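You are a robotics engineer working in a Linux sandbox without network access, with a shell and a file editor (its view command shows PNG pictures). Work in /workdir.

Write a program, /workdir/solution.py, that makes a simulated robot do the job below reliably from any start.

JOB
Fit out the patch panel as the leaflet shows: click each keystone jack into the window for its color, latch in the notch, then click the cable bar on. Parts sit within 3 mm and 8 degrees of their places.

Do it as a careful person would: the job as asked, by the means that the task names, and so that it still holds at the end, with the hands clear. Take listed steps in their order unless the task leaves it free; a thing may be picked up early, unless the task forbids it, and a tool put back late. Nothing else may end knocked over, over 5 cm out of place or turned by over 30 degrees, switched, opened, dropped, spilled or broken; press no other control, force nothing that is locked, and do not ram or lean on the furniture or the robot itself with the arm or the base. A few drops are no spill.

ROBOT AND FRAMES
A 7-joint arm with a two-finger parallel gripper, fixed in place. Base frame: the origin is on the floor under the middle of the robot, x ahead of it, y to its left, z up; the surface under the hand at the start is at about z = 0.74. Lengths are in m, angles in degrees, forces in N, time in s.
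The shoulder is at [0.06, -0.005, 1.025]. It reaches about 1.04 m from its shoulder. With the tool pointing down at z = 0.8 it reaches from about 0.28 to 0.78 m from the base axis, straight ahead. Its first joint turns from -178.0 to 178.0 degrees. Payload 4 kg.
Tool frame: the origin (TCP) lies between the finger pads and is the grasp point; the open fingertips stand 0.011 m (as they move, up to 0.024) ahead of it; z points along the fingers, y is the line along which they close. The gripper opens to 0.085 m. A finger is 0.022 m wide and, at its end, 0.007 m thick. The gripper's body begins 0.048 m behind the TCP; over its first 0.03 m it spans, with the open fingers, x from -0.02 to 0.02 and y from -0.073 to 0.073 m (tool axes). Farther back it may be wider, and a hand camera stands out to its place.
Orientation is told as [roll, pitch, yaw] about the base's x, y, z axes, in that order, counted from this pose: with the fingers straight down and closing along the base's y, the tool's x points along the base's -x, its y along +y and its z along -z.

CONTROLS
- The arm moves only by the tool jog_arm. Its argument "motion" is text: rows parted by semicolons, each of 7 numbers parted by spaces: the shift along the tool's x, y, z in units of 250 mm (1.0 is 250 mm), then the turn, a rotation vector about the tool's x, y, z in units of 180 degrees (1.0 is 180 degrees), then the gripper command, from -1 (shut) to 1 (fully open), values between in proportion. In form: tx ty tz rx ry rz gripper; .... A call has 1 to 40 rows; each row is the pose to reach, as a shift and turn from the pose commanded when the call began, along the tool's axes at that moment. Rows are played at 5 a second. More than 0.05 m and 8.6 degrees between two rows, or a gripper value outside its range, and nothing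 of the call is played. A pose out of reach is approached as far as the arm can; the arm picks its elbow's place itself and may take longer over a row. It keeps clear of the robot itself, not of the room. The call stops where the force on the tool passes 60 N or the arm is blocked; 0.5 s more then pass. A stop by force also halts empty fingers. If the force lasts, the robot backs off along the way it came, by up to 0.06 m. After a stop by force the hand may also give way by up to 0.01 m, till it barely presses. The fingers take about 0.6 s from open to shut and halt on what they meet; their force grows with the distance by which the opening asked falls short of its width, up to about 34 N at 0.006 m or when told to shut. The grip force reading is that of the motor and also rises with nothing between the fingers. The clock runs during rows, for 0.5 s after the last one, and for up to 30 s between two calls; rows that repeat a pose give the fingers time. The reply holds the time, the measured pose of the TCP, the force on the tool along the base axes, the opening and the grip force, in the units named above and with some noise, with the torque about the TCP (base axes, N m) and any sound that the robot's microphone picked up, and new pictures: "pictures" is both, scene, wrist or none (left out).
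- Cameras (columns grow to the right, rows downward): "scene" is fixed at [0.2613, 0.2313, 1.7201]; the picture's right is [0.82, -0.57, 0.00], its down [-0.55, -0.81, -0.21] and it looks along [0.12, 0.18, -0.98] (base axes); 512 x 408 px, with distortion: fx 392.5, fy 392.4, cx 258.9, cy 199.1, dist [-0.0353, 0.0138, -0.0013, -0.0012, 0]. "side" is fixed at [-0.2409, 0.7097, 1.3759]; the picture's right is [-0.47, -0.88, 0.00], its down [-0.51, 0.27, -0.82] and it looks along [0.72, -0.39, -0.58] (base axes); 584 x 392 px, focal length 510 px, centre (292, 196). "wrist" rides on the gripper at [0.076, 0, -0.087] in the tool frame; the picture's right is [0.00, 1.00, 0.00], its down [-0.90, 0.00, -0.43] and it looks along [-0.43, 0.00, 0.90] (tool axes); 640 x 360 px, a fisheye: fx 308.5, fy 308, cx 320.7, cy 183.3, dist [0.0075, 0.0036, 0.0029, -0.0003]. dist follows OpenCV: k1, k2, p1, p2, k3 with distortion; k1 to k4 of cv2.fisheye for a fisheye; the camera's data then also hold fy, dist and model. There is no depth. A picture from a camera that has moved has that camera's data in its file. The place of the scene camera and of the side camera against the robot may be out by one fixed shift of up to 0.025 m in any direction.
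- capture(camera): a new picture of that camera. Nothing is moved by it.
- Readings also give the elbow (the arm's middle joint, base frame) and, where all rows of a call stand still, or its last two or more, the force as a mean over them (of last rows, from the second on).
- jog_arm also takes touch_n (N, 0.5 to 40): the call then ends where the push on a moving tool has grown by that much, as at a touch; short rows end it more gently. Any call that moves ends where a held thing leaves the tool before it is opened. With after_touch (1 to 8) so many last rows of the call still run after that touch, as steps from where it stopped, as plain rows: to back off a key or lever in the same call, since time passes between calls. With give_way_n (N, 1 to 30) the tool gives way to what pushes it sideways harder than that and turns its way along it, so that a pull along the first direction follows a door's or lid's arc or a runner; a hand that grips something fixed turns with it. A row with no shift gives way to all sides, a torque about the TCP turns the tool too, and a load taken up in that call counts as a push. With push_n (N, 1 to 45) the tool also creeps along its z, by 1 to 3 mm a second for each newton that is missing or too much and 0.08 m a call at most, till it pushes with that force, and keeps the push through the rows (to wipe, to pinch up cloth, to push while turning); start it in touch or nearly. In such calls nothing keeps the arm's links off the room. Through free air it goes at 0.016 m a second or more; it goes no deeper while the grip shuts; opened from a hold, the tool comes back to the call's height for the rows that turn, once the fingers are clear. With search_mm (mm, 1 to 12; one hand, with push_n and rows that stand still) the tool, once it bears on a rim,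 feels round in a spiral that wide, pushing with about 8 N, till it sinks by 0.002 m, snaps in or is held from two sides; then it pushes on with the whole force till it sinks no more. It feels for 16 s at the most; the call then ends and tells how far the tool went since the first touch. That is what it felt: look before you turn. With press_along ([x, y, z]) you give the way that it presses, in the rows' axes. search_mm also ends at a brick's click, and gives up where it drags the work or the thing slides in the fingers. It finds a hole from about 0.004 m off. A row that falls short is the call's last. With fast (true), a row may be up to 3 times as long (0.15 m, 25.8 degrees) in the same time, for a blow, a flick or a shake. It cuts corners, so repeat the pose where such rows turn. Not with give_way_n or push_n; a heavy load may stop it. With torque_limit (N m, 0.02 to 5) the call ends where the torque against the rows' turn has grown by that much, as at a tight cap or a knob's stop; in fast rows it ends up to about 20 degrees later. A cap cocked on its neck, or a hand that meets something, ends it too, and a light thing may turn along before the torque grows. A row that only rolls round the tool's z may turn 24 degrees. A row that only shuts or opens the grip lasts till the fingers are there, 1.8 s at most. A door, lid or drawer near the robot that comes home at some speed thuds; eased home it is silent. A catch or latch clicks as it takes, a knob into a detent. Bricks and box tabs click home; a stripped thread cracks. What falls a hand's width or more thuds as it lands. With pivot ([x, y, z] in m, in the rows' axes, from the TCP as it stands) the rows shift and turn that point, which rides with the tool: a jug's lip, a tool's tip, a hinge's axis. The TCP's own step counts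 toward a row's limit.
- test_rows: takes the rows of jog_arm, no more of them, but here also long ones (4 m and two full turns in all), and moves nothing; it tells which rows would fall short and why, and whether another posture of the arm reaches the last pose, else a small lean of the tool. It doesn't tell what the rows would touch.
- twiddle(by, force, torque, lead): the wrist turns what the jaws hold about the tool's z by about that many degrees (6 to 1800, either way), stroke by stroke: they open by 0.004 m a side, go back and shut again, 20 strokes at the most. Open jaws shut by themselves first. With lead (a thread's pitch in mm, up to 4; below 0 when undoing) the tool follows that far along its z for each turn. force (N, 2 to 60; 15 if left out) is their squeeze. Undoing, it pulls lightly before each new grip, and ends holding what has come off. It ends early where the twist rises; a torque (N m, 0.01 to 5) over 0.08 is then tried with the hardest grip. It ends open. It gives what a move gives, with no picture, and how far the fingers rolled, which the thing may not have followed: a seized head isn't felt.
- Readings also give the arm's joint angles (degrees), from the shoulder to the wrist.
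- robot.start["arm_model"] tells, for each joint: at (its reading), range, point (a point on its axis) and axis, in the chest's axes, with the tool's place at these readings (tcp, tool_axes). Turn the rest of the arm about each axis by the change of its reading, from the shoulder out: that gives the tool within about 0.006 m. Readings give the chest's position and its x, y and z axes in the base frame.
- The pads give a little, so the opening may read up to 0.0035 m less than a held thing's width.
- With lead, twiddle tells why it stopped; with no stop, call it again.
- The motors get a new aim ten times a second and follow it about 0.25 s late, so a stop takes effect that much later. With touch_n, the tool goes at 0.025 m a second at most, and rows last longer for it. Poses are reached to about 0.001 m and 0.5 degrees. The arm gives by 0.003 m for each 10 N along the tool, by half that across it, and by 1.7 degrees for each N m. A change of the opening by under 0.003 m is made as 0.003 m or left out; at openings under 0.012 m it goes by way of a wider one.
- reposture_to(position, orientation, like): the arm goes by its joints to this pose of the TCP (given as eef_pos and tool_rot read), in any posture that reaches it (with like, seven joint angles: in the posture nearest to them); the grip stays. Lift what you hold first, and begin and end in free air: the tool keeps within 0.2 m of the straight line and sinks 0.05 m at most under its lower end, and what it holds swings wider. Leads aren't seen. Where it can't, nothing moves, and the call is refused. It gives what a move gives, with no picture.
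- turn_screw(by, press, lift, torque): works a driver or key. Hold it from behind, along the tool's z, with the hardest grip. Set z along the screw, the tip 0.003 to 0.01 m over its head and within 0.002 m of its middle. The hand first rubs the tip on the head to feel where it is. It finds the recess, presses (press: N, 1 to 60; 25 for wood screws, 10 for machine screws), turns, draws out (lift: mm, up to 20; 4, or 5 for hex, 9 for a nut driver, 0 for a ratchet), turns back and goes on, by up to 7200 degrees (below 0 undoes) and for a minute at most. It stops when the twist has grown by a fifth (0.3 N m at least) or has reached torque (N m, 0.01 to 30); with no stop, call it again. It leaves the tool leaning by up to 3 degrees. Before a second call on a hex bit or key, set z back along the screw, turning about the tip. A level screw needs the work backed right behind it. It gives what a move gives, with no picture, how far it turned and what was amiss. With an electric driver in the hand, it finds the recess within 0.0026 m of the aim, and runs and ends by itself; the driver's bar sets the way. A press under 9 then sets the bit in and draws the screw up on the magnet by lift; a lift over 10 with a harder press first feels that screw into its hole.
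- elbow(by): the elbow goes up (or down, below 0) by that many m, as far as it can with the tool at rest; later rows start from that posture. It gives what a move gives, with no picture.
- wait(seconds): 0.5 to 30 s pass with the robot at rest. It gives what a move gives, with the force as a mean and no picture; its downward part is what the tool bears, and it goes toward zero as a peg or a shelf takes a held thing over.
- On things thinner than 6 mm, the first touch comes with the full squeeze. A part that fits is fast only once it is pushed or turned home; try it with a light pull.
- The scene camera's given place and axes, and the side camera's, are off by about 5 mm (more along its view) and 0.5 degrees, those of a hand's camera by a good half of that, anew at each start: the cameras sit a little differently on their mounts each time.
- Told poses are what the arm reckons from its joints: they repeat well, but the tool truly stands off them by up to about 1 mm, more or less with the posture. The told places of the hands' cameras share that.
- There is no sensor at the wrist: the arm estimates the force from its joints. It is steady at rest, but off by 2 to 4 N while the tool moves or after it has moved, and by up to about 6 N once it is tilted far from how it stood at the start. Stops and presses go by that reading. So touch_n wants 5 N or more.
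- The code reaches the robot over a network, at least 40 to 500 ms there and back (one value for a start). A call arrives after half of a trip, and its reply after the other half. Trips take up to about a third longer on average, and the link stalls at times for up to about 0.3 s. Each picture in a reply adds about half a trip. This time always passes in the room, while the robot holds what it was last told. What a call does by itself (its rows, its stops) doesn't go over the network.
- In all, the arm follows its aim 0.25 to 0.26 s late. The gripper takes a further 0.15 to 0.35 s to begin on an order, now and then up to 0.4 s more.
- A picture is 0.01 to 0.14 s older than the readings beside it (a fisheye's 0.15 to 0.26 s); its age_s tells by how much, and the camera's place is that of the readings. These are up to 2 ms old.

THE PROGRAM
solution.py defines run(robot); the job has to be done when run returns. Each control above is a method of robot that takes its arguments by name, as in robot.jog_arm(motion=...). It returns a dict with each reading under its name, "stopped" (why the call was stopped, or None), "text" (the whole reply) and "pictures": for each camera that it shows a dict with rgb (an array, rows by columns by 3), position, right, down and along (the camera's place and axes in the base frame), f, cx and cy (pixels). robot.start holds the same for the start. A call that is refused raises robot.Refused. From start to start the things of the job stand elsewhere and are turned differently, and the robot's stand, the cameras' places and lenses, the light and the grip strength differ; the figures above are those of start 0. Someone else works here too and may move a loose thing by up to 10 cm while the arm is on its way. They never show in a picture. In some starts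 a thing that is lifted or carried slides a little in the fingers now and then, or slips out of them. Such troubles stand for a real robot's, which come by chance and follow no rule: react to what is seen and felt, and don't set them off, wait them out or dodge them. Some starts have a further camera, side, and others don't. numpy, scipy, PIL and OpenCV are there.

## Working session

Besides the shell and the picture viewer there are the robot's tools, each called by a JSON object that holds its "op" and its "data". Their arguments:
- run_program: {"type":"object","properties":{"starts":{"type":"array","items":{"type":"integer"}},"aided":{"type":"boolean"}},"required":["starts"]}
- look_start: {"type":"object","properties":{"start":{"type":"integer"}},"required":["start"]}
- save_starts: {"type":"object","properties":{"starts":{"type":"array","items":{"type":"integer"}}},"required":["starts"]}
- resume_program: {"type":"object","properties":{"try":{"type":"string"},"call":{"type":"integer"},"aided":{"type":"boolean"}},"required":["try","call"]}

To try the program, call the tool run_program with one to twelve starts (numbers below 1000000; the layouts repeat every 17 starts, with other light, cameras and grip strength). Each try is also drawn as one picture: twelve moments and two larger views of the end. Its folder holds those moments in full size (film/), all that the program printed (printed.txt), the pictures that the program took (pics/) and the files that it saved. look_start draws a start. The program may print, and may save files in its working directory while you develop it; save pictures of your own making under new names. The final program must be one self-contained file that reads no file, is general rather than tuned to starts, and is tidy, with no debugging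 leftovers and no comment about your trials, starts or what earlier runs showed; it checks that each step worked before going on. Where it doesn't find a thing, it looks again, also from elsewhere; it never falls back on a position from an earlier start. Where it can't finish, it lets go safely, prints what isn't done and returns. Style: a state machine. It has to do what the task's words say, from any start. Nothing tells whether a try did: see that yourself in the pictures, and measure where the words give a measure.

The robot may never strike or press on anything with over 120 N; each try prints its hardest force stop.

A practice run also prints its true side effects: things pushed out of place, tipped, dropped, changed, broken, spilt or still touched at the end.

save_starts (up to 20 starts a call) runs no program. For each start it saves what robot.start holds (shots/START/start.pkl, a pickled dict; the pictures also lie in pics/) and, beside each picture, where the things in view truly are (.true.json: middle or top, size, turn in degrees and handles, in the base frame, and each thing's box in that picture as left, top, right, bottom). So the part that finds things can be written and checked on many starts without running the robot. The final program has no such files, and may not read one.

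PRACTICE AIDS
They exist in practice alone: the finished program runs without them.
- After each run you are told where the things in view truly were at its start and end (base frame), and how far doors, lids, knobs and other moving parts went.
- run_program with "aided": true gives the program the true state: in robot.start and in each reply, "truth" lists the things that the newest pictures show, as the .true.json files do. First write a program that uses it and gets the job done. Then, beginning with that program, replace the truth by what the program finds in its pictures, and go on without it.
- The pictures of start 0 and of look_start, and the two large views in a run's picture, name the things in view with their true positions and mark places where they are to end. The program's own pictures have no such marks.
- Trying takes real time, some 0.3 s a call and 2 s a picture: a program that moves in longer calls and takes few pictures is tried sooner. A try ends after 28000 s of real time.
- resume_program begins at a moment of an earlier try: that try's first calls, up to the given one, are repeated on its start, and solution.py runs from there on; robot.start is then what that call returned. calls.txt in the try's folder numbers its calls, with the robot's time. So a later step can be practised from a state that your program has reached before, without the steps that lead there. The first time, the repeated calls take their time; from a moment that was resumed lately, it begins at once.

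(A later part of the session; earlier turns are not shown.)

```bash
cd /workdir; ls -la dev; cat dev/mk.sh; cat dev/s1_core.py
```

```text
total 96
drwxr-xr-x 2 agent agent  4096 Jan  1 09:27 .
drwxr-xr-x 7 agent agent  4096 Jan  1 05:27 ..
-rw-r--r-- 1 agent agent  2282 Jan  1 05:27 base0.py
-rw-r--r-- 1 agent agent  3650 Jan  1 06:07 base1.py
-rw-r--r-- 1 agent agent  1913 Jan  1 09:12 collect.py
-rwxr-xr-x 1 agent agent   158 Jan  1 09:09 mk.sh
-rw-r--r-- 1 agent agent   774 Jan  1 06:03 mont.py
-rw-r--r-- 1 agent agent  2732 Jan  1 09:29 off.py
-rw-r--r-- 1 agent agent   838 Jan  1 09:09 rec.py
-rw-r--r-- 1 agent agent 19870 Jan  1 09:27 s1_core.py
-rw-r--r-- 1 agent agent  6262 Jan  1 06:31 s2_panel.py
-rw-r--r-- 1 agent agent 10154 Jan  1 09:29 s3_jack.py
-rw-r--r-- 1 agent agent  5446 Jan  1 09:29 s4_bar.py
-rw-r--r-- 1 agent agent  6681 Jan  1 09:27 s5_bench.py
-rw-r--r-- 1 agent agent  1980 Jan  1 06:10 vis0.py
#!/bin/bash
# mk.sh parts... -> solution.py
cd /workdir/dev; cat "$@" > ../solution.py; python -c "import ast;ast.parse(open('/workdir/solution.py').read())"
"""Fit out a keystone patch panel: click eight jacks into their windows, then the cable bar onto its pins.

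Everything is found with the cameras. Loose parts lie on their sides, so each is first stood
up on a free spot of the board, gripped again from above, and then pressed home.
Lengths are in metres, poses are 4 x 4 matrices in the base frame unless noted.
"""
import functools
import itertools

import cv2
import numpy as np
from scipy.optimize import least_squares
from scipy.spatial.transform import Rotation

MM = 1e-3
EX, EY, EZ = np.eye(3)


def boxes_mm(*rows):
    """Boxes from rows (x0, x1, y0, y1, z0, z1) in mm, as an array [box, low or high, axis] in m."""
    return np.array(rows, float).reshape(-1, 3, 2).transpose(0, 2, 1) * MM


# ---------------------------------------------------------------------------------------------
# The kit
# ---------------------------------------------------------------------------------------------

# The leaflet's colours for windows 1 to 8, which is also its order of assembly.
COLOURS = ("blue", "orange", "green", "white", "red", "yellow", "purple", "pink")
BAR = "cable bar"

# Panel frame: origin in the middle of the plate's top, x from window 1 to 8, y toward the notches.
WINDOW_X = (np.arange(8) - 3.5) * 24 * MM
PIN_X, PIN_HEIGHT = 111 * MM, 12 * MM
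BOARD_TOP, TABLE_TOP = -11 * MM, -19 * MM
BOARD = boxes_mm((-300, 300, -140, 110, -19, -11))
PANEL = boxes_mm((-130.5, 130.5, -27.5, 27.5, -11, 0),
                 (-115, -107, -4, 4, 0, 12), (107, 115, -4, 4, 0, 12))
TABLE_HEIGHT = 0.74
LEAFLET_WIDTH = 0.42

# Jack frame: origin in the middle of the nose's face, z toward the toothed rear, y toward the latch.
JACK = boxes_mm((-7.15, 7.15, -8, 8, 0, 8.3), (-8.2, 8.2, -9.3, 8, 8.3, 22.5), (3.3, 8.2, -9.3, 8, 22.5, 28.3),
                (-8.2, -3.3, -9.3, 8, 22.5, 28.3), (-3, 3, 8, 11.5, 0.2, 14.3))
JACK_MIDDLE = np.array([0, -0.2, 14.5]) * MM
JACK_SEAT_DEPTH = 8 * MM

# Bar frame: origin midway between the feet, x along the rail, z from the feet to the rail.
RAIL = boxes_mm((-118, 118, -7.5, 7.5, 35, 44))[0]
LEG_RADIUS = 6.8 * MM
BAR_SHAPE = np.concatenate([RAIL[None], boxes_mm((-118, -104, -7, 7, 0, 35), (104, 118, -7, 7, 0, 35))])


def shape_of(name):
    return BAR_SHAPE if name == BAR else JACK


def own_middle(name):
    return RAIL.mean(0) if name == BAR else JACK_MIDDLE


# ---------------------------------------------------------------------------------------------
# Poses and shapes
# ---------------------------------------------------------------------------------------------

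def pose(position=(0, 0, 0), rotation=np.eye(3)):
    matrix = np.eye(4)
    matrix[:3, :3], matrix[:3, 3] = rotation, position
    return matrix


def turn(axis, degrees):
    return pose(rotation=cv2.Rodrigues(np.radians(degrees) * np.asarray(axis, float))[0])


def step_pose(vector):
    """The pose for a shift and a rotation vector (radians), six numbers in all; also for rows of them."""
    vector = np.array(vector, float)
    matrix = np.zeros(vector.shape[:-1] + (4, 4)) + np.eye(4)
    matrix[..., :3, :3], matrix[..., :3, 3] = Rotation.from_rotvec(vector[..., 3:]).as_matrix(), vector[..., :3]
    return matrix


def shifted(matrix, shift):
    return pose(shift) @ matrix


def inverse(matrix):
    return np.linalg.inv(matrix)


def apply(matrix, points):
    """Points moved by a pose, or by each of a stack of poses."""
    shift = matrix[:3, 3] if matrix.ndim == 2 else matrix[:, None, :3, 3]
    return np.asarray(points) @ np.swapaxes(matrix[..., :3, :3], -1, -2) + shift


def unit(vectors):
    vectors = np.asarray(vectors, float)
    return vectors / np.maximum(np.linalg.norm(vectors, axis=-1, keepdims=True), 1e-12)


def rotation_vector(matrix):
    return Rotation.from_matrix(matrix[..., :3, :3]).as_rotvec()


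def angle_between(a, b):
    return np.degrees(np.arccos(np.clip(np.sum(unit(a) * unit(b), axis=-1), -1, 1)))


def turn_between(a, b):
    return np.degrees(np.linalg.norm(rotation_vector(inverse(a) @ b), axis=-1))


def aligning(a, b):
    """The shortest rotation that takes direction a to direction b."""
    return turn(unit(np.cross(a, b)), angle_between(a, b))


def wrap(degrees):
    return (degrees + 180) % 360 - 180


def surface_points(boxes, spacing):
    """Points on the faces of boxes, about that far apart, corners included."""
    points = []
    for low, high in boxes:
        lines = [np.linspace(a, b, int(np.ceil((b - a) / spacing)) + 1) for a, b in zip(low, high)]
        grid = np.stack(np.meshgrid(*lines), -1).reshape(-1, 3)
        points.append(grid[((grid == low) | (grid == high)).any(1)])
    return np.concatenate(points)


def grown(boxes, margin):
    return boxes + np.array([[-margin], [margin]])


def box_distance(boxes, points):
    """Signed distance from each point to the nearest of the boxes."""
    gap = np.abs(points[:, None] - boxes.mean(1)) - (boxes[:, 1] - boxes[:, 0]) / 2
    return (np.linalg.norm(np.maximum(gap, 0), axis=2) + np.minimum(gap.max(2), 0)).min(1)


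def blocked(boxes, points, rays):
    """Whether rays that leave from points run into the boxes."""
    reach = (grown(boxes, -0.03 * MM) - points[:, None, None]) / (rays[:, None, None] + 1e-12)
    enter, leave = reach.min(2).max(2), reach.max(2).min(2)
    return ((enter < leave) & (leave > 0)).any(1)


def ramp(value, low, high):
    return np.clip((value - low) / (high - low), 0, 1)


def ray_miss(boxes, origins, rays):
    """How far rays pass outside the outline of boxes (negative where they hit them)."""
    d = [np.ascontiguousarray(rays[..., i], np.float32) for i in range(3)]
    o = [np.ascontiguousarray(origins[..., i], np.float32) for i in range(3)]
    planes = []
    for j, k in ((0, 1), (1, 2), (2, 0)):
        length = np.hypot(d[j], d[k]) + 1e-9
        a, b = d[j] / length, d[k] / length
        planes.append((j, k, a, b, np.abs(a), np.abs(b), a * o[k] - b * o[j]))
    nearest = np.inf
    for low, high in boxes.astype(np.float32):
        mid, half = (low + high) / 2, (high - low) / 2
        gaps = [np.abs(a * mid[k] - b * mid[j] - offset) - size_a * half[k] - size_b * half[j]
                for j, k, a, b, size_a, size_b, offset in planes]
        nearest = np.minimum(nearest, np.maximum(np.maximum(gaps[0], gaps[1]), gaps[2]))
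    return nearest


# ---------------------------------------------------------------------------------------------
# The hand and the arm
# ---------------------------------------------------------------------------------------------

TOOL_DOWN = np.diag([-1.0, 1, -1, 1])
FULL_OPENING = 85 * MM
TIP = 24 * MM
UPPER_ARM, FOREARM, WRIST_TO_TCP = 0.421, 0.314, 0.3095
SHOULDER = np.array([0.06, 0, 1.025])
HAND_BODY = boxes_mm((-15, 15, -43, 43, -105, -50), (-38, 38, -38, 38, -340, -105),
                     (-57, -31, -16, 16, -122, -85), (64, 100, -14, 14, -117, -85),
                     (35, 70, -6, 6, -130, -100), (35, 80, -49, 49, -172, -140))


@functools.lru_cache(maxsize=None)
def finger_boxes(opening_mm):
    """Pads (the first two boxes) and links of both fingers in the tool frame."""
    h = opening_mm / 2
    tip = np.sqrt(57.5 ** 2 - (h - 5.7) ** 2) - 33.3
    rows = [(-11, 11, h, h + 7, tip - 38, tip), (-8, 8, h + 7, h + 13, tip - 38, tip - 5),
            (-14, 14, h + 1, h + 17, tip - 58, tip - 37), (-7, 7, h + 15, h + 31, tip - 58, tip - 41)]
    for share in (0.15, 0.4, 0.65, 0.9):
        y, z = (h + 7.5) * (1 - share) + 13 * share, (tip - 50) * (1 - share) - 84 * share
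        rows.append((-20, 20, y - 7, y + 7, z - 9, z + 9))
        y, z = (h + 24) * (1 - share) + (56 + h / 4) * share, (tip - 50) * (1 - share) + (tip - 98) * share
        rows.append((-7, 7, y - 9, y + 9, z - 9, z + 9))
    return boxes_mm(*[box for x0, x1, y0, y1, z0, z1 in rows
                      for box in ((x0, x1, y0, y1, z0, z1), (x0, x1, -y1, -y0, z0, z1))])


def hand_boxes(opening):
    return np.concatenate([finger_boxes(round(opening / MM)), HAND_BODY])


def posture(tools):
    """Wrist distance from the shoulder, wrist bend (in and across the arm's plane) and last joint angle."""
    x_axis, z_axis = tools[..., :3, 0], tools[..., :3, 2]
    to_wrist = tools[..., :3, 3] - WRIST_TO_TCP * z_axis - SHOULDER
    span = np.linalg.norm(to_wrist, axis=-1)
    along = unit(to_wrist)
    side = unit(np.cross(EZ, along))
    dip = np.arccos(np.clip((FOREARM ** 2 + span ** 2 - UPPER_ARM ** 2) / (2 * FOREARM * span), -1, 1))
    forearm = along * np.cos(dip)[..., None] - np.cross(along, side) * np.sin(dip)[..., None]
    inward = np.cross(side, forearm)
    bend = np.degrees(np.arctan2(np.sum(z_axis * inward, -1), np.sum(z_axis * forearm, -1)))
    across = np.degrees(np.arcsin(np.sum(z_axis * side, -1).clip(-1, 1)))
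    hinge = unit(np.cross(forearm, z_axis) * np.where(bend < 0, -1, 1)[..., None] + 0.2 * side)
    roll = np.degrees(np.arctan2(np.sum(x_axis * hinge, -1), np.sum(x_axis * np.cross(hinge, z_axis), -1)))
    return span, bend, across, wrap(180 - roll)


def strain(tools):
    """How awkward tool poses are for the arm: about 0 when easy, over 1 near the end of a joint."""
    span, bend, across, roll = posture(tools)
    total = np.degrees(np.arccos(np.cos(np.radians(bend)) * np.cos(np.radians(across))))

    def excess(value, easy, hard):
        return np.maximum((value - easy) / (hard - easy), 0) ** 2

    return (excess(span, 0.62, 0.722) + excess(span, 0.36, 0.262) + excess(total, 80, 112)
            + excess(np.abs(roll), 90, 160) + ramp(bend, 25, -10) ** 2 * (0.3 + excess(np.abs(across), 0, 35)))


def swing_and_twist(tool):
    """The tool's lean from straight down as a rotation vector, and its yaw before leaning (degrees)."""
    lean = aligning(EZ, -tool[:3, 2])
    upright = inverse(lean) @ tool @ TOOL_DOWN
    return rotation_vector(lean), np.degrees(np.arctan2(upright[1, 0], upright[0, 0]))


def azimuth(point):
    return np.degrees(np.arctan2(point[1] - SHOULDER[1], point[0] - SHOULDER[0]))


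def straight(start, end, step=0.02, degrees=6.0):
    """Poses on the direct way from start to end, end included."""
    shift, spin = end[:3, 3] - start[:3, 3], rotation_vector(inverse(start) @ end)
    count = int(max(1, np.ceil(np.linalg.norm(shift) / step), np.ceil(np.degrees(np.linalg.norm(spin)) / degrees)))
    return [shifted(start, shift * s) @ step_pose(np.r_[0, 0, 0, spin * s]) for s in np.arange(1, count + 1) / count]


def sweep(start, end, last_joint=None, step=0.035, degrees=7.0):
    """Poses from start to end that turn the hand the way round which the last joint allows."""
    lean_0, twist_0 = swing_and_twist(start)
    lean_1, twist_1 = swing_and_twist(end)
    bearing_0, bearing_1 = azimuth(start[:3, 3]), azimuth(end[:3, 3])
    roll_0 = posture(start)[3] if last_joint is None else last_joint
    roll_1 = posture(end)[3]
    spin = (roll_1 + wrap(180 + twist_1 - bearing_1 - roll_1) + bearing_1
            - roll_0 - wrap(180 + twist_0 - bearing_0 - roll_0) - bearing_0)
    shift = end[:3, 3] - start[:3, 3]
    angle = np.hypot(spin, np.degrees(np.linalg.norm(lean_1 - lean_0)))
    count = int(np.ceil(1.15 * max(np.linalg.norm(shift) / step, angle / degrees))) + 1
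    shares = np.arange(1, count + 1) / count
    shares -= 0.15 * np.sin(2 * np.pi * shares) / (2 * np.pi)
    return [step_pose(np.r_[start[:3, 3] + shift * s, lean_0 + (lean_1 - lean_0) * s])
            @ turn(EZ, twist_0 + spin * s) @ TOOL_DOWN for s in shares]


class Arm:
    """Plays tool poses on the robot and keeps its latest readings."""

    def __init__(self, robot):
        self.robot = robot
        self.read(robot.start)
        self.aim = self.tool
        self.asked_opening = FULL_OPENING
        self.sounds = []

    def read(self, reply):
        rotation = Rotation.from_euler("xyz", reply["tool_rot"], degrees=True).as_matrix()
        self.tool = pose(reply["eef_pos"], rotation) @ TOOL_DOWN
        self.joints = np.array(reply["joint angles"])
        self.opening = reply["gripper_width"]
        self.force = np.array(reply.get("mean force", reply["ft_force"]))
        self.stopped = reply["stopped"] or ("out of reach" if "out of reach" in reply["text"] else None)

    def rows(self, poses):
        grip = self.asked_opening / FULL_OPENING * 2 - 1
        steps = inverse(self.aim) @ np.array(poses)
        table = np.column_stack([steps[:, :3, 3] / 0.25, rotation_vector(steps) / np.pi, np.full(len(steps), grip)])
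        return ";".join(" ".join(f"{value:.6f}" for value in row) for row in table)

    def play(self, poses, **options):
        """Go through the poses; False where the robot stopped short."""
        for first in range(0, len(poses), 40):
            part = poses[first:first + 40]
            reply = self.robot.jog_arm(motion=self.rows(part), **options)
            self.read(reply)
            self.sounds += [line for line in reply["text"].splitlines() if line.startswith("heard")]
            if self.stopped:
                self.aim = self.aim_after_stop(part)
                return False
            self.aim = part[-1]
        return True

    def aim_after_stop(self, poses):
        """The pose that the robot is left commanded to: on the rows' line after a touch, else the measured one."""
        line = poses[-1][:3, 3] - self.aim[:3, 3]
        if "row's line" not in self.stopped or turn_between(self.aim, poses[-1]) > 0.5:
            return self.tool
        return shifted(self.aim, unit(line) * (unit(line) @ (self.tool[:3, 3] - self.aim[:3, 3])))

    def move(self, goal, step=0.02, **options):
        return self.play(straight(self.aim, goal, step) + [goal], **options)

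    def nudge(self, shift, step=0.02, **options):
        return self.move(shifted(self.aim, shift), step, **options)

    def grip(self, opening):
        self.asked_opening = opening
        self.play([self.aim] * 4)

    def resync(self):
        """In free air, draw the record of the commanded pose toward the measured one."""
        error = inverse(self.aim) @ self.tool
        share = 1.0 if np.linalg.norm(error[:3, 3]) > 3 * MM else 0.25
        self.aim = self.aim @ step_pose(share * np.r_[error[:3, 3], rotation_vector(error)])

    def can_play(self, poses):
        """Ask the robot whether its joints allow this way."""
        picked = [poses[i] for i in np.unique(np.linspace(0, len(poses) - 1, 40).round().astype(int))]
        try:
            return "short by" not in self.robot.test_rows(motion=self.rows(picked))["text"]
        except self.robot.Refused:
            return True


# ---------------------------------------------------------------------------------------------
# Pictures
# ---------------------------------------------------------------------------------------------

@functools.lru_cache(maxsize=None)
def fisheye_rays(height, width, fx, fy, cx, cy, dist):
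    x, y = np.meshgrid((np.arange(width) - cx) / fx, (np.arange(height) - cy) / fy)
    radius = np.hypot(x, y) + 1e-9
    angle = radius
    for _ in range(8):
        angle = radius / np.polyval([*dist[::-1], 1], angle ** 2)
    return np.stack([x / radius * np.sin(angle), y / radius * np.sin(angle), np.cos(angle)], -1)


class View:
    """A picture with its camera. `mount` corrects the told place of the camera, in its own axes."""

    def __init__(self, picture, mount=np.eye(4), tool=None, opening=None):
        axes = np.column_stack([picture["right"], picture["down"], picture["along"]])
        self.told = pose(picture["position"], Rotation.from_matrix(axes).as_matrix())
        self.mount, self.tool, self.opening = mount, tool, opening
        self.rgb = picture["rgb"].astype(np.float32)
        self.focal = np.array([picture["f"], picture.get("fy", picture["f"])])
        self.centre = np.array([picture["cx"], picture["cy"]])
        self.dist = tuple(picture.get("dist", (0, 0, 0, 0, 0)))
        self.fisheye = picture.get("model") == "fisheye"

    @property
    def camera(self):
        return self.told @ self.mount

    @property
    def own_rays(self):
        return fisheye_rays(*self.rgb.shape[:2], *self.focal, *self.centre, self.dist)

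    def clear(self):
        """1 where a pixel shows the scene, 0 where it shows the fingers or the lens's rim."""
        if self.tool is None:
            return np.ones(self.rgb.shape[:2], np.float32)
        camera = inverse(self.tool) @ self.camera
        rays = self.own_rays[::2, ::2]
        miss = ray_miss(hand_boxes(self.opening)[:-5], camera[:3, 3], rays @ camera[:3, :3].T)
        clear = ((miss > 2 * MM) & (rays[..., 2] > 0.47)).astype(np.float32)
        clear[-4:] = 0
        return cv2.resize(clear, self.rgb.shape[1::-1], interpolation=cv2.INTER_NEAREST)

    def project(self, points, camera=None):
        camera = self.camera if camera is None else camera
        x, y, z = np.tensordot(camera[:3, :3].T, np.asarray(points) - camera[:3, 3], (1, -1))
        radius = np.sqrt(x * x + y * y) + 1e-12
        if self.fisheye:
            off_axis, terms = np.arctan2(radius, z), self.dist
        else:
            off_axis, terms = np.minimum(radius / np.maximum(z, 1e-3), 1.5), self.dist[:2]
        scale = off_axis * np.polyval([*terms[::-1], 1], off_axis ** 2) / radius
        return np.stack([x * scale * self.focal[0] + self.centre[0], y * scale * self.focal[1] + self.centre[1]], -1)

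    def sees(self, points):
        return sample(self.clear, self.project(points), outside=0) > 0.99


def sample(image, pixels, outside=None):
    """The image's values at pixel positions of any array shape."""
    grid = np.asarray(pixels, np.float32)
    grid = grid if grid.ndim == 3 else grid.reshape(1, -1, 2)
    border = cv2.BORDER_REPLICATE if outside is None else cv2.BORDER_CONSTANT
    values = cv2.remap(image, grid, None, cv2.INTER_LINEAR, borderMode=border)
    return values.reshape(np.shape(pixels)[:-1] + image.shape[2:])


def blur(image, sigma):
    return cv2.GaussianBlur(np.asarray(image, np.float32), (0, 0), sigma)


def chroma(rgb):
    """Colour without brightness: the logarithms of red over green and of blue over green."""
    log = np.log(np.asarray(rgb) + 6.0)
    return np.stack([log[..., 0] - log[..., 1], log[..., 2] - log[..., 1]], -1)


class Map:
    """A level grid of points in some frame, onto which pictures are laid out as seen from above."""

    def __init__(self, frame, x_range, y_range, z, cell):
        self.frame, self.cell = frame, cell
        x, y = np.meshgrid(np.arange(*x_range, cell), np.arange(*y_range, cell))
        self.local = np.stack([x, y, np.full_like(x, z)], -1)
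        self.points = apply(frame, self.local)

    def lay_out(self, view):
        pixels = view.project(self.points)
        return sample(view.rgb, pixels), sample(view.clear, pixels, outside=0) > 0.99

    def match(self, layers, stencil, reach, angles):
        """The best place for each angle of a stencil(x, y) -> one weight per layer, as (score, pose), best first."""
        count = int(reach / self.cell)
        x, y = np.meshgrid(*[np.arange(-count, count + 1) * self.cell] * 2)
        found = []
        for angle in angles:
            c, s = np.cos(np.radians(angle)), np.sin(np.radians(angle))
            weights = stencil(c * x + s * y, c * y - s * x)
            score = sum(cv2.filter2D(np.float32(layer), -1, np.float32(weight), borderType=cv2.BORDER_CONSTANT)
                        for layer, weight in zip(layers, weights))
            best = np.unravel_index(score.argmax(), score.shape)
            found.append((float(score[best]), self.frame @ pose(self.local[best]) @ turn(EZ, angle)))
        return sorted(found, key=lambda item: -item[0])


def patch(inside):
    """Weights that average over a part of a stencil."""
    return inside / inside.sum()


def rectangle(x, y, half_x, half_y):
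    return (np.abs(x) < half_x) & (np.abs(y) < half_y)
```

```bash
cd /workdir; cat dev/s2_panel.py dev/s3_jack.py
```

```text
# ---------------------------------------------------------------------------------------------
# Finding the board and the panel
# ---------------------------------------------------------------------------------------------

def facing_robot(panel):
    """The panel's pose or its half turn, whichever has the notches away from the robot."""
    return panel if panel[:3, 1] @ (panel[:3, 3] - SHOULDER) > 0 else panel @ turn(EZ, 180)


def find_board(view):
    """A rough pose of the panel from the blue board in a picture of the room, or None."""
    grid = Map(np.eye(4), (-0.9, 1.1), (-1.0, 1.0), TABLE_HEIGHT + 0.008, 0.008)
    rgb, seen = grid.lay_out(view)
    seen &= np.linalg.norm(grid.local[..., :2], axis=-1) < 1.0
    if not seen.any():
        return None
    colour = chroma(blur(rgb, 0.8))
    colour -= np.median(colour[seen], axis=0)
    blue = seen & (colour[..., 1] - colour[..., 0] > 0.25) & (colour[..., 1] > 0.12)

    def stencil(x, y):
        board = rectangle(x, y, 0.3, 0.125)
        return [patch(board & ~rectangle(x, y, 0.13, 0.04)) - patch(rectangle(x, y, 0.34, 0.165) & ~board)]

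    score, board = grid.match([blue], stencil, 0.38, range(0, 180, 3))[0]
    return facing_robot(board) @ pose((0, -BOARD[0, :, 1].mean(), -BOARD_TOP)) if score > 0.3 else None


def find_panel(view, rough):
    """The panel's pose to a few mm from a picture that shows all of it, or None."""
    grid = Map(rough, (-0.3, 0.3), (-0.2, 0.2), 0, 1.5 * MM)
    rgb, seen = grid.lay_out(view)
    light = np.log(rgb.mean(-1) + 6)
    light = (light - np.median(light[seen])) * seen

    def stencil(x, y):
        plate = rectangle(x, y, 0.125, 0.022)
        label = rectangle(x, y + 0.019, 0.096, 0.003)
        windows = rectangle((x % 0.024) - 0.012, y, 0.007, 0.008) & (np.abs(x) < 0.096)
        rim = rectangle(x, y, 0.1305, 0.0275) & ~plate
        return [0.5 * patch(rim) + 0.3 * patch(label) + 0.2 * patch(windows) - patch(plate & ~label & ~windows)]

    angles = np.arange(-16, 16.1, 1.0)
    score, panel = grid.match([light], stencil, 0.135, np.r_[angles, angles + 180])[0]
    return panel if score > 0.3 else None


def panel_edges(eye):
    """Points on the panel's sharp edges as seen from `eye`, with their direction and their brighter side."""
    edges = []

    def add(start, end, bright, count):
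        for share in np.linspace(0, 1, count):
            edges.append([np.add(start, np.subtract(end, start) * share) * MM, unit(np.subtract(end, start)), bright])

    def rim(outward, half):
        return (half + 0.2, -2) if eye @ outward > half * MM else (half, 0)

    y, z = rim(EY, 22.3)
    add((-120, y, z), (120, y, z), EY, 60)
    add((-93, -15.8, 0.1), (93, -15.8, 0.1), -EY, 50)
    for sign in (-1, 1):
        y, z = rim(-EY, 22.3)
        add((sign * 99, -y, z), (sign * 122, -y, z), -EY, 10)
        x, z = rim(sign * EX, 125.2)
        add((sign * x, -19, z), (sign * x, 19, z), sign * EX, 20)
        add((sign * 96, -20, 0.1), (sign * 96, -17.5, 0.1), -sign * EX, 5)
    for middle in WINDOW_X / MM:
        sign = np.sign(eye[0] / MM - middle)
        if abs(eye[0] / MM - middle) > 25:
            add((middle + sign * 7.9, -5, -0.3), (middle + sign * 7.9, 5, -0.3), -sign * EX, 4)
    return np.array(edges).transpose(1, 0, 2)


def edge_normals(view, points, directions):
    pixels = view.project(points)
    along = unit(view.project(points + directions * MM) - pixels)
    return pixels, along[:, ::-1] * (-1, 1)


def edge_profile(image, pixels, normals, reach):
    """Offsets (px) along the normals, and the change of the image across each of them."""
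    offsets = np.arange(-reach - 1, reach + 1.01, 0.5)
    values = sample(image, pixels[:, None] + normals[:, None] * offsets[:, None])
    return offsets[2:-2], values[:, 4:] - values[:, :-4]


def peak(offsets, strength):
    """Offset and height of each row's highest value; the height is 0 where that lies at the row's end."""
    rows, best = np.arange(len(strength)), strength.argmax(1)
    inner = best.clip(1, len(offsets) - 2)
    before, top, after = (strength[rows, inner + k] for k in (-1, 0, 1))
    fine = 0.5 * (before - after) / np.minimum(before - 2 * top + after, -1e-6)
    return offsets[inner] + 0.5 * fine.clip(-1, 1), top * (inner == best)


def fit_panel(views, panel, free_mount=False, hidden=None, reaches=(6, 4, 2.5, 2)):
    """Fit the panel's pose, and on request the hand camera's mount, to its edges in the views.

    Returns the pose, the mount and the share of the edge points in view that agree with them.
    `hidden` tells for a view and points which of them are covered by parts.
    """
    mount = views[0].mount
    spread = np.r_[4 * MM, 4 * MM, 4 * MM if free_mount else 1 * MM, 0.03, [3 * MM] * 3, [0.006] * 3]
    x = np.zeros(10 if free_mount else 4)

    def unpack(x):
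        value = x * spread[:len(x)]
        return panel @ step_pose(np.r_[value[:3], 0, 0, value[3]]), step_pose(value[4:]) if free_mount else mount

    def residuals(x):
        moved, eye = unpack(x)
        return np.concatenate([np.sum((view.project(apply(moved, points), view.told @ eye) - targets) * normals, 1)
                               for view, points, normals, targets in matches] + [x])

    for reach in reaches:
        moved, eye = unpack(x)
        matches, in_view = [], 0
        for view in views:
            view.mount = eye
            points, directions, bright = panel_edges(apply(inverse(moved), view.camera[:3, 3]))
            world = apply(moved, points)
            pixels, normals = edge_normals(view, world, directions @ moved[:3, :3].T)
            normals *= np.sign(np.sum((view.project(apply(moved, points + bright * MM)) - pixels) * normals, 1))[:, None]
            offset, height = peak(*edge_profile(view.rgb.mean(-1), pixels, normals, reach))
            seen = view.sees(world) & (~hidden(view, world) if hidden else True)
            good = seen & (height > 10)
            in_view += seen.sum()
            matches.append((view, points[good], normals[good], (pixels + normals * offset[:, None])[good]))
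        x = least_squares(residuals, x, loss="soft_l1", f_scale=0.4, max_nfev=12).x
    return *unpack(x), np.sum(np.abs(residuals(x)[:-len(x)]) < 1.0) / max(in_view, 30)


# ---------------------------------------------------------------------------------------------
# Fitting a part's pose to pictures
# ---------------------------------------------------------------------------------------------

# Chroma of the plastics, counted from that of the blue board, so that the camera's cast drops out.
TINTS = {"blue": (-0.27, 0.51), "orange": (0.77, -0.82), "green": (-0.70, -0.77), "white": (0.14, -0.13),
         "red": (1.14, -0.13), "yellow": (0.29, -1.43), "purple": (0.56, 0.57), "pink": (0.63, 0.10)}
GREY_TINT = np.array([0.09, -0.10])

# Stages of a fit: the probes' distance from an edge, and the picture's blur in pixels.
COARSE, MEDIUM, FINE = (2 * MM, 2.5), (1 * MM, 1.3), (0.55 * MM, 0.6)


def likeness(name, tint):
    """From 0 to 1: how much a tint is that of the named jack."""
    if name == "white":
        return np.exp(-np.sum((tint - TINTS[name]) ** 2, -1) / 0.012)
    own, seen = np.subtract(TINTS[name], GREY_TINT), tint - GREY_TINT
    start = 0.3 if name == "blue" else 0.2
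    return ramp(seen @ own / (own @ own), start, start + 0.45) * ramp(angle_between(seen, own), 24, 13)


@functools.lru_cache(maxsize=None)
def box_edges(is_bar):
    """Points along the edges of the jack or of the bar's rail, and the edges' directions."""
    boxes, spacing = (RAIL[None], 2.5 * MM) if is_bar else (JACK, 1.6 * MM)
    points, directions = [], []
    for box, axis, first, second in itertools.product(boxes, range(3), (0, 1), (0, 1)):
        along, across, other = np.roll(np.eye(3), -axis, 0)
        count = round((box[1] - box[0])[axis] / spacing)
        line = np.interp((np.arange(count) + 0.5) / count, (0, 1), box[:, axis])
        line = line[:, None] * along + box[first] * across + box[second] * other
        filled = sum(box_distance(boxes, line + 0.05 * MM * (a * across + b * other)) < 0
                     for a, b in itertools.product((-1, 1), repeat=2))
        points += list(line[filled % 2 == 1])
        directions += [along] * np.sum(filled % 2 == 1)
    return np.array(points), np.array(directions)


def leg_edges(eye):
    """Points on the outlines of the bar's legs as seen from `eye`, and the outlines' directions."""
    points, directions = [], []
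    for x in (-PIN_X, PIN_X):
        facing = unit((eye - x * EX) * (1, 1, 0))
        side = np.cross(EZ, facing)
        for sign, z in itertools.product((-1, 1), np.arange(1, 34, 3) * MM):
            points.append(x * EX + sign * LEG_RADIUS * side + z * EZ)
            directions.append(EZ)
        for angle in np.radians(np.arange(-75, 76 if eye[2] > 0 else 270, 10)):
            spoke = facing * np.cos(angle) + side * np.sin(angle)
            points.append(x * EX + LEG_RADIUS * spoke)
            directions.append(np.cross(EZ, spoke))
    return np.array(points), np.array(directions)


@functools.lru_cache(maxsize=None)
def dark_marks(is_bar):
    """Pairs of points on a part: one on a dark mark, the other beside it."""
    if is_bar:
        pairs = [((x + 1.6 * a, 1.6 * b, 44), (x + 3.6 * a, 3.6 * b, 44))
                 for x in WINDOW_X / MM for a, b in ((1, 0), (-1, 0), (0, 1), (0, -1))]
    else:
        port = [((x, 3.2 * side - 0.4, 0), (x, 4.8 * side - 0.4, 0)) for x in range(-4, 5, 2) for side in (-1, 1)]
        port += [((4.8 * side, y, 0), (6.4 * side, y, 0)) for y in (-3, -1.3, 0.5, 2.2) for side in (-1, 1)]
        slots = [((x, y, z), (x, y + 1.6 * side, z)) for x in (-8.2, 8.2) for y in (-6.1, -2.47, 1.16, 4.8)
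                 for z, side in ((23.4, 1), (24.6, -1), (25.8, 1), (27, -1))]
        tab = [((x, y, 15), (x, y, 12.5)) for x, y in ((-2, 11.5), (0, 11.5), (2, 11.5), (-3, 9.3), (-3, 10.6),
                                                       (3, 9.3), (3, 10.6))]
        pairs = port + slots + tab
    return np.array(pairs) * MM


@functools.lru_cache(maxsize=4096)
def probes(is_bar, eye, up, reach):
    """Pairs of points to compare in a picture taken from `eye` (part frame): first across edges, then at marks.

    Also returns for each edge whether its first point alone (1) or its second alone (-1) lies inside the outline.
    The bar's upright faces mirror the table, so of its rail only the face that looks `up` is used.
    """
    eye, boxes = np.array(eye), BAR_SHAPE if is_bar else JACK
    points, directions = box_edges(is_bar)
    seen = ~blocked(boxes, points, eye - points)
    if is_bar:
        legs, leg_directions = leg_edges(eye)
        seen = np.r_[seen & (points @ up > (RAIL @ up).max() - 0.1 * MM), ~blocked(RAIL[None], legs, eye - legs)]
        points, directions = np.concatenate([points, legs]), np.concatenate([directions, leg_directions])
    points, directions = points[seen], directions[seen]
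    across = np.cross(directions, unit(eye - points))
    keep = np.linalg.norm(across, axis=1) > np.arange(len(points)) * 0.618 % 1
    pairs = points[keep, None] + unit(across[keep])[:, None] * np.array([[1], [-1]]) * reach
    inside = ray_miss(boxes, eye, unit(pairs - eye)) < 0.05 * MM
    marks = dark_marks(is_bar)
    marks = marks[~blocked(boxes, marks[:, 1], eye - marks[:, 1])]
    return np.concatenate([pairs, marks]), inside[:, 0] * 1.0 - inside[:, 1]


class Evidence:
    """Scores poses of one part against pictures: edges where it has edges, its colour inside, its marks dark."""

    def __init__(self, name, views, bench, place):
        self.name, self.views = name, views
        self.layers = []
        for view in views:
            colour = 0 * view.clear if name == BAR else likeness(name, chroma(blur(view.rgb, 0.5)) - bench.chroma)
            eye, rays = view.camera[:3, 3], view.own_rays[2::4, 2::4] @ view.camera[:3, :3].T
            points = eye + rays * (np.linalg.norm(place - eye) - 8 * MM)
            covered = bench.hidden(eye, points.reshape(-1, 3), name).reshape(rays.shape[:2])
            covered = cv2.resize(np.float32(covered), view.clear.shape[::-1]) > 0.5
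            image, usable = np.dstack([view.rgb, colour]), np.where(covered | (view.clear == 0), np.nan, 1)[..., None]
            self.layers.append({stage: np.float32(blur(image, stage[1]) * usable) for stage in (COARSE, MEDIUM, FINE)})
        self.random = np.random.default_rng(0)

    def score(self, poses, stage):
        """A score for each of a stack of poses that are turned much alike; about 1 for a good fit."""
        total, cell = 0, 10 * stage[0]
        up = tuple(np.round(poses[0, 2, :3] / np.abs(poses[0, 2, :3]).max() * 0.51)) if self.name == BAR else None
        for view, layers in zip(self.views, self.layers):
            eye = apply(inverse(poses[0]), view.camera[:3, 3])
            pairs, inside = probes(self.name == BAR, tuple(np.round(eye / cell) * cell), up, stage[0])
            values = sample(layers[stage], view.project(apply(poses, pairs.reshape(-1, 3))), outside=np.nan)
            step, count = values[:, ::2] - values[:, 1::2], len(inside)
            light = (values[:, ::2, :3] + values[:, 1::2, :3]) @ np.ones(3, np.float32) + 60
            contrast = np.sqrt(step[:, :count, :3] ** 2 @ np.ones(3, np.float32)) / light[:, :count]
            darker = -(step[:, count:, :3] @ np.ones(3, np.float32)) / light[:, count:]
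            total += np.nansum(contrast / (contrast + 0.03) - 0.35 + step[:, :count, 3] * inside, 1)
            total += np.nansum(darker / (np.abs(darker) + 0.08) * 1.5 - 0.2, 1)
        return total / len(self.views) / 100

    def improve(self, part, stage, spread, rounds, bonus=None):
        """Climb from a pose by rounds of random steps, of `spread` along and about the part's own axes."""
        pivot = pose(own_middle(self.name))
        for _ in range(rounds):
            steps = self.random.normal(size=(24, 6)) * spread
            steps = np.concatenate([np.zeros((1, 6)), steps, -steps])
            poses = part @ pivot @ step_pose(steps) @ inverse(pivot)
            scores = self.score(poses, stage) + (bonus(poses) if bonus else 0)
            part = part @ pivot @ step_pose(steps[np.argsort(-scores)[:6]].mean(0)) @ inverse(pivot)
        return float((self.score(part[None], stage) + (bonus(part[None]) if bonus else 0))[0]), part

    def narrow(self, guesses, spread, counts, bonus=None):
        """Refine guesses (score, pose) stage by stage, keeping so many of them at each; returns them best first."""
        stages = ((COARSE, 1, 5), (MEDIUM, 0.5, 6), (FINE, 0.25, 5), (FINE, 0.1, 8))
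        for count, (stage, share, rounds) in zip(counts, stages):
            if count:
                guesses = [self.improve(part, stage, spread * share, rounds, bonus) for _, part in ranked(guesses)[:count]]
        return ranked(guesses)


def ranked(guesses):
    return sorted(guesses, key=lambda guess: -guess[0])


JACK_SPREAD = np.array([MM, MM, MM, 0.1, 0.1, 0.1])


def fit_jack(evidence, place, floor):
    """The score and pose of a jack that rests near a place, on any of its faces or aslant."""
    corners = surface_points(JACK, 1.0)
    faces = [turn(EY, 90 + slant) @ turn(EZ, 180 * side) for slant in (-22, 0, 22) for side in (0, 1)]
    faces += [turn(EX, angle) for angle in (0, 90, 180, -105)]
    shifts = step_pose([(x * MM, y * MM, 0, 0, 0, 0) for x in range(-6, 7, 3) for y in range(-6, 7, 3)])
    guesses = []
    for face in faces:
        found = []
        for angle in range(0, 360, 15):
            parts = shifts @ pose(place) @ turn(EZ, angle) @ face @ pose(-JACK_MIDDLE)
            points = apply(parts, corners)
            parts[:, 2, 3] += (floor(points) - points[..., 2]).max(1)
            scores = evidence.score(parts, COARSE)
            found.append((scores.max(), parts[scores.argmax()]))
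        guesses += [guess for i, guess in enumerate(found) if guess[0] >= max(found[i - 1][0], found[(i + 1) % 24][0])]
    guesses = evidence.narrow(guesses, JACK_SPREAD, (24, 12, 4))
    body = pose((0, -0.7 * MM, 14.2 * MM))
    twins = [(0, guesses[0][1] @ body @ turn(EY, end) @ turn(EZ, side) @ inverse(body))
             for end in (0, 180) for side in (0, 90, 180, 270)]
    return evidence.narrow(guesses + evidence.narrow(twins[1:], JACK_SPREAD, (0, 7, 3)), JACK_SPREAD, (0, 0, 2, 1))[0]
```

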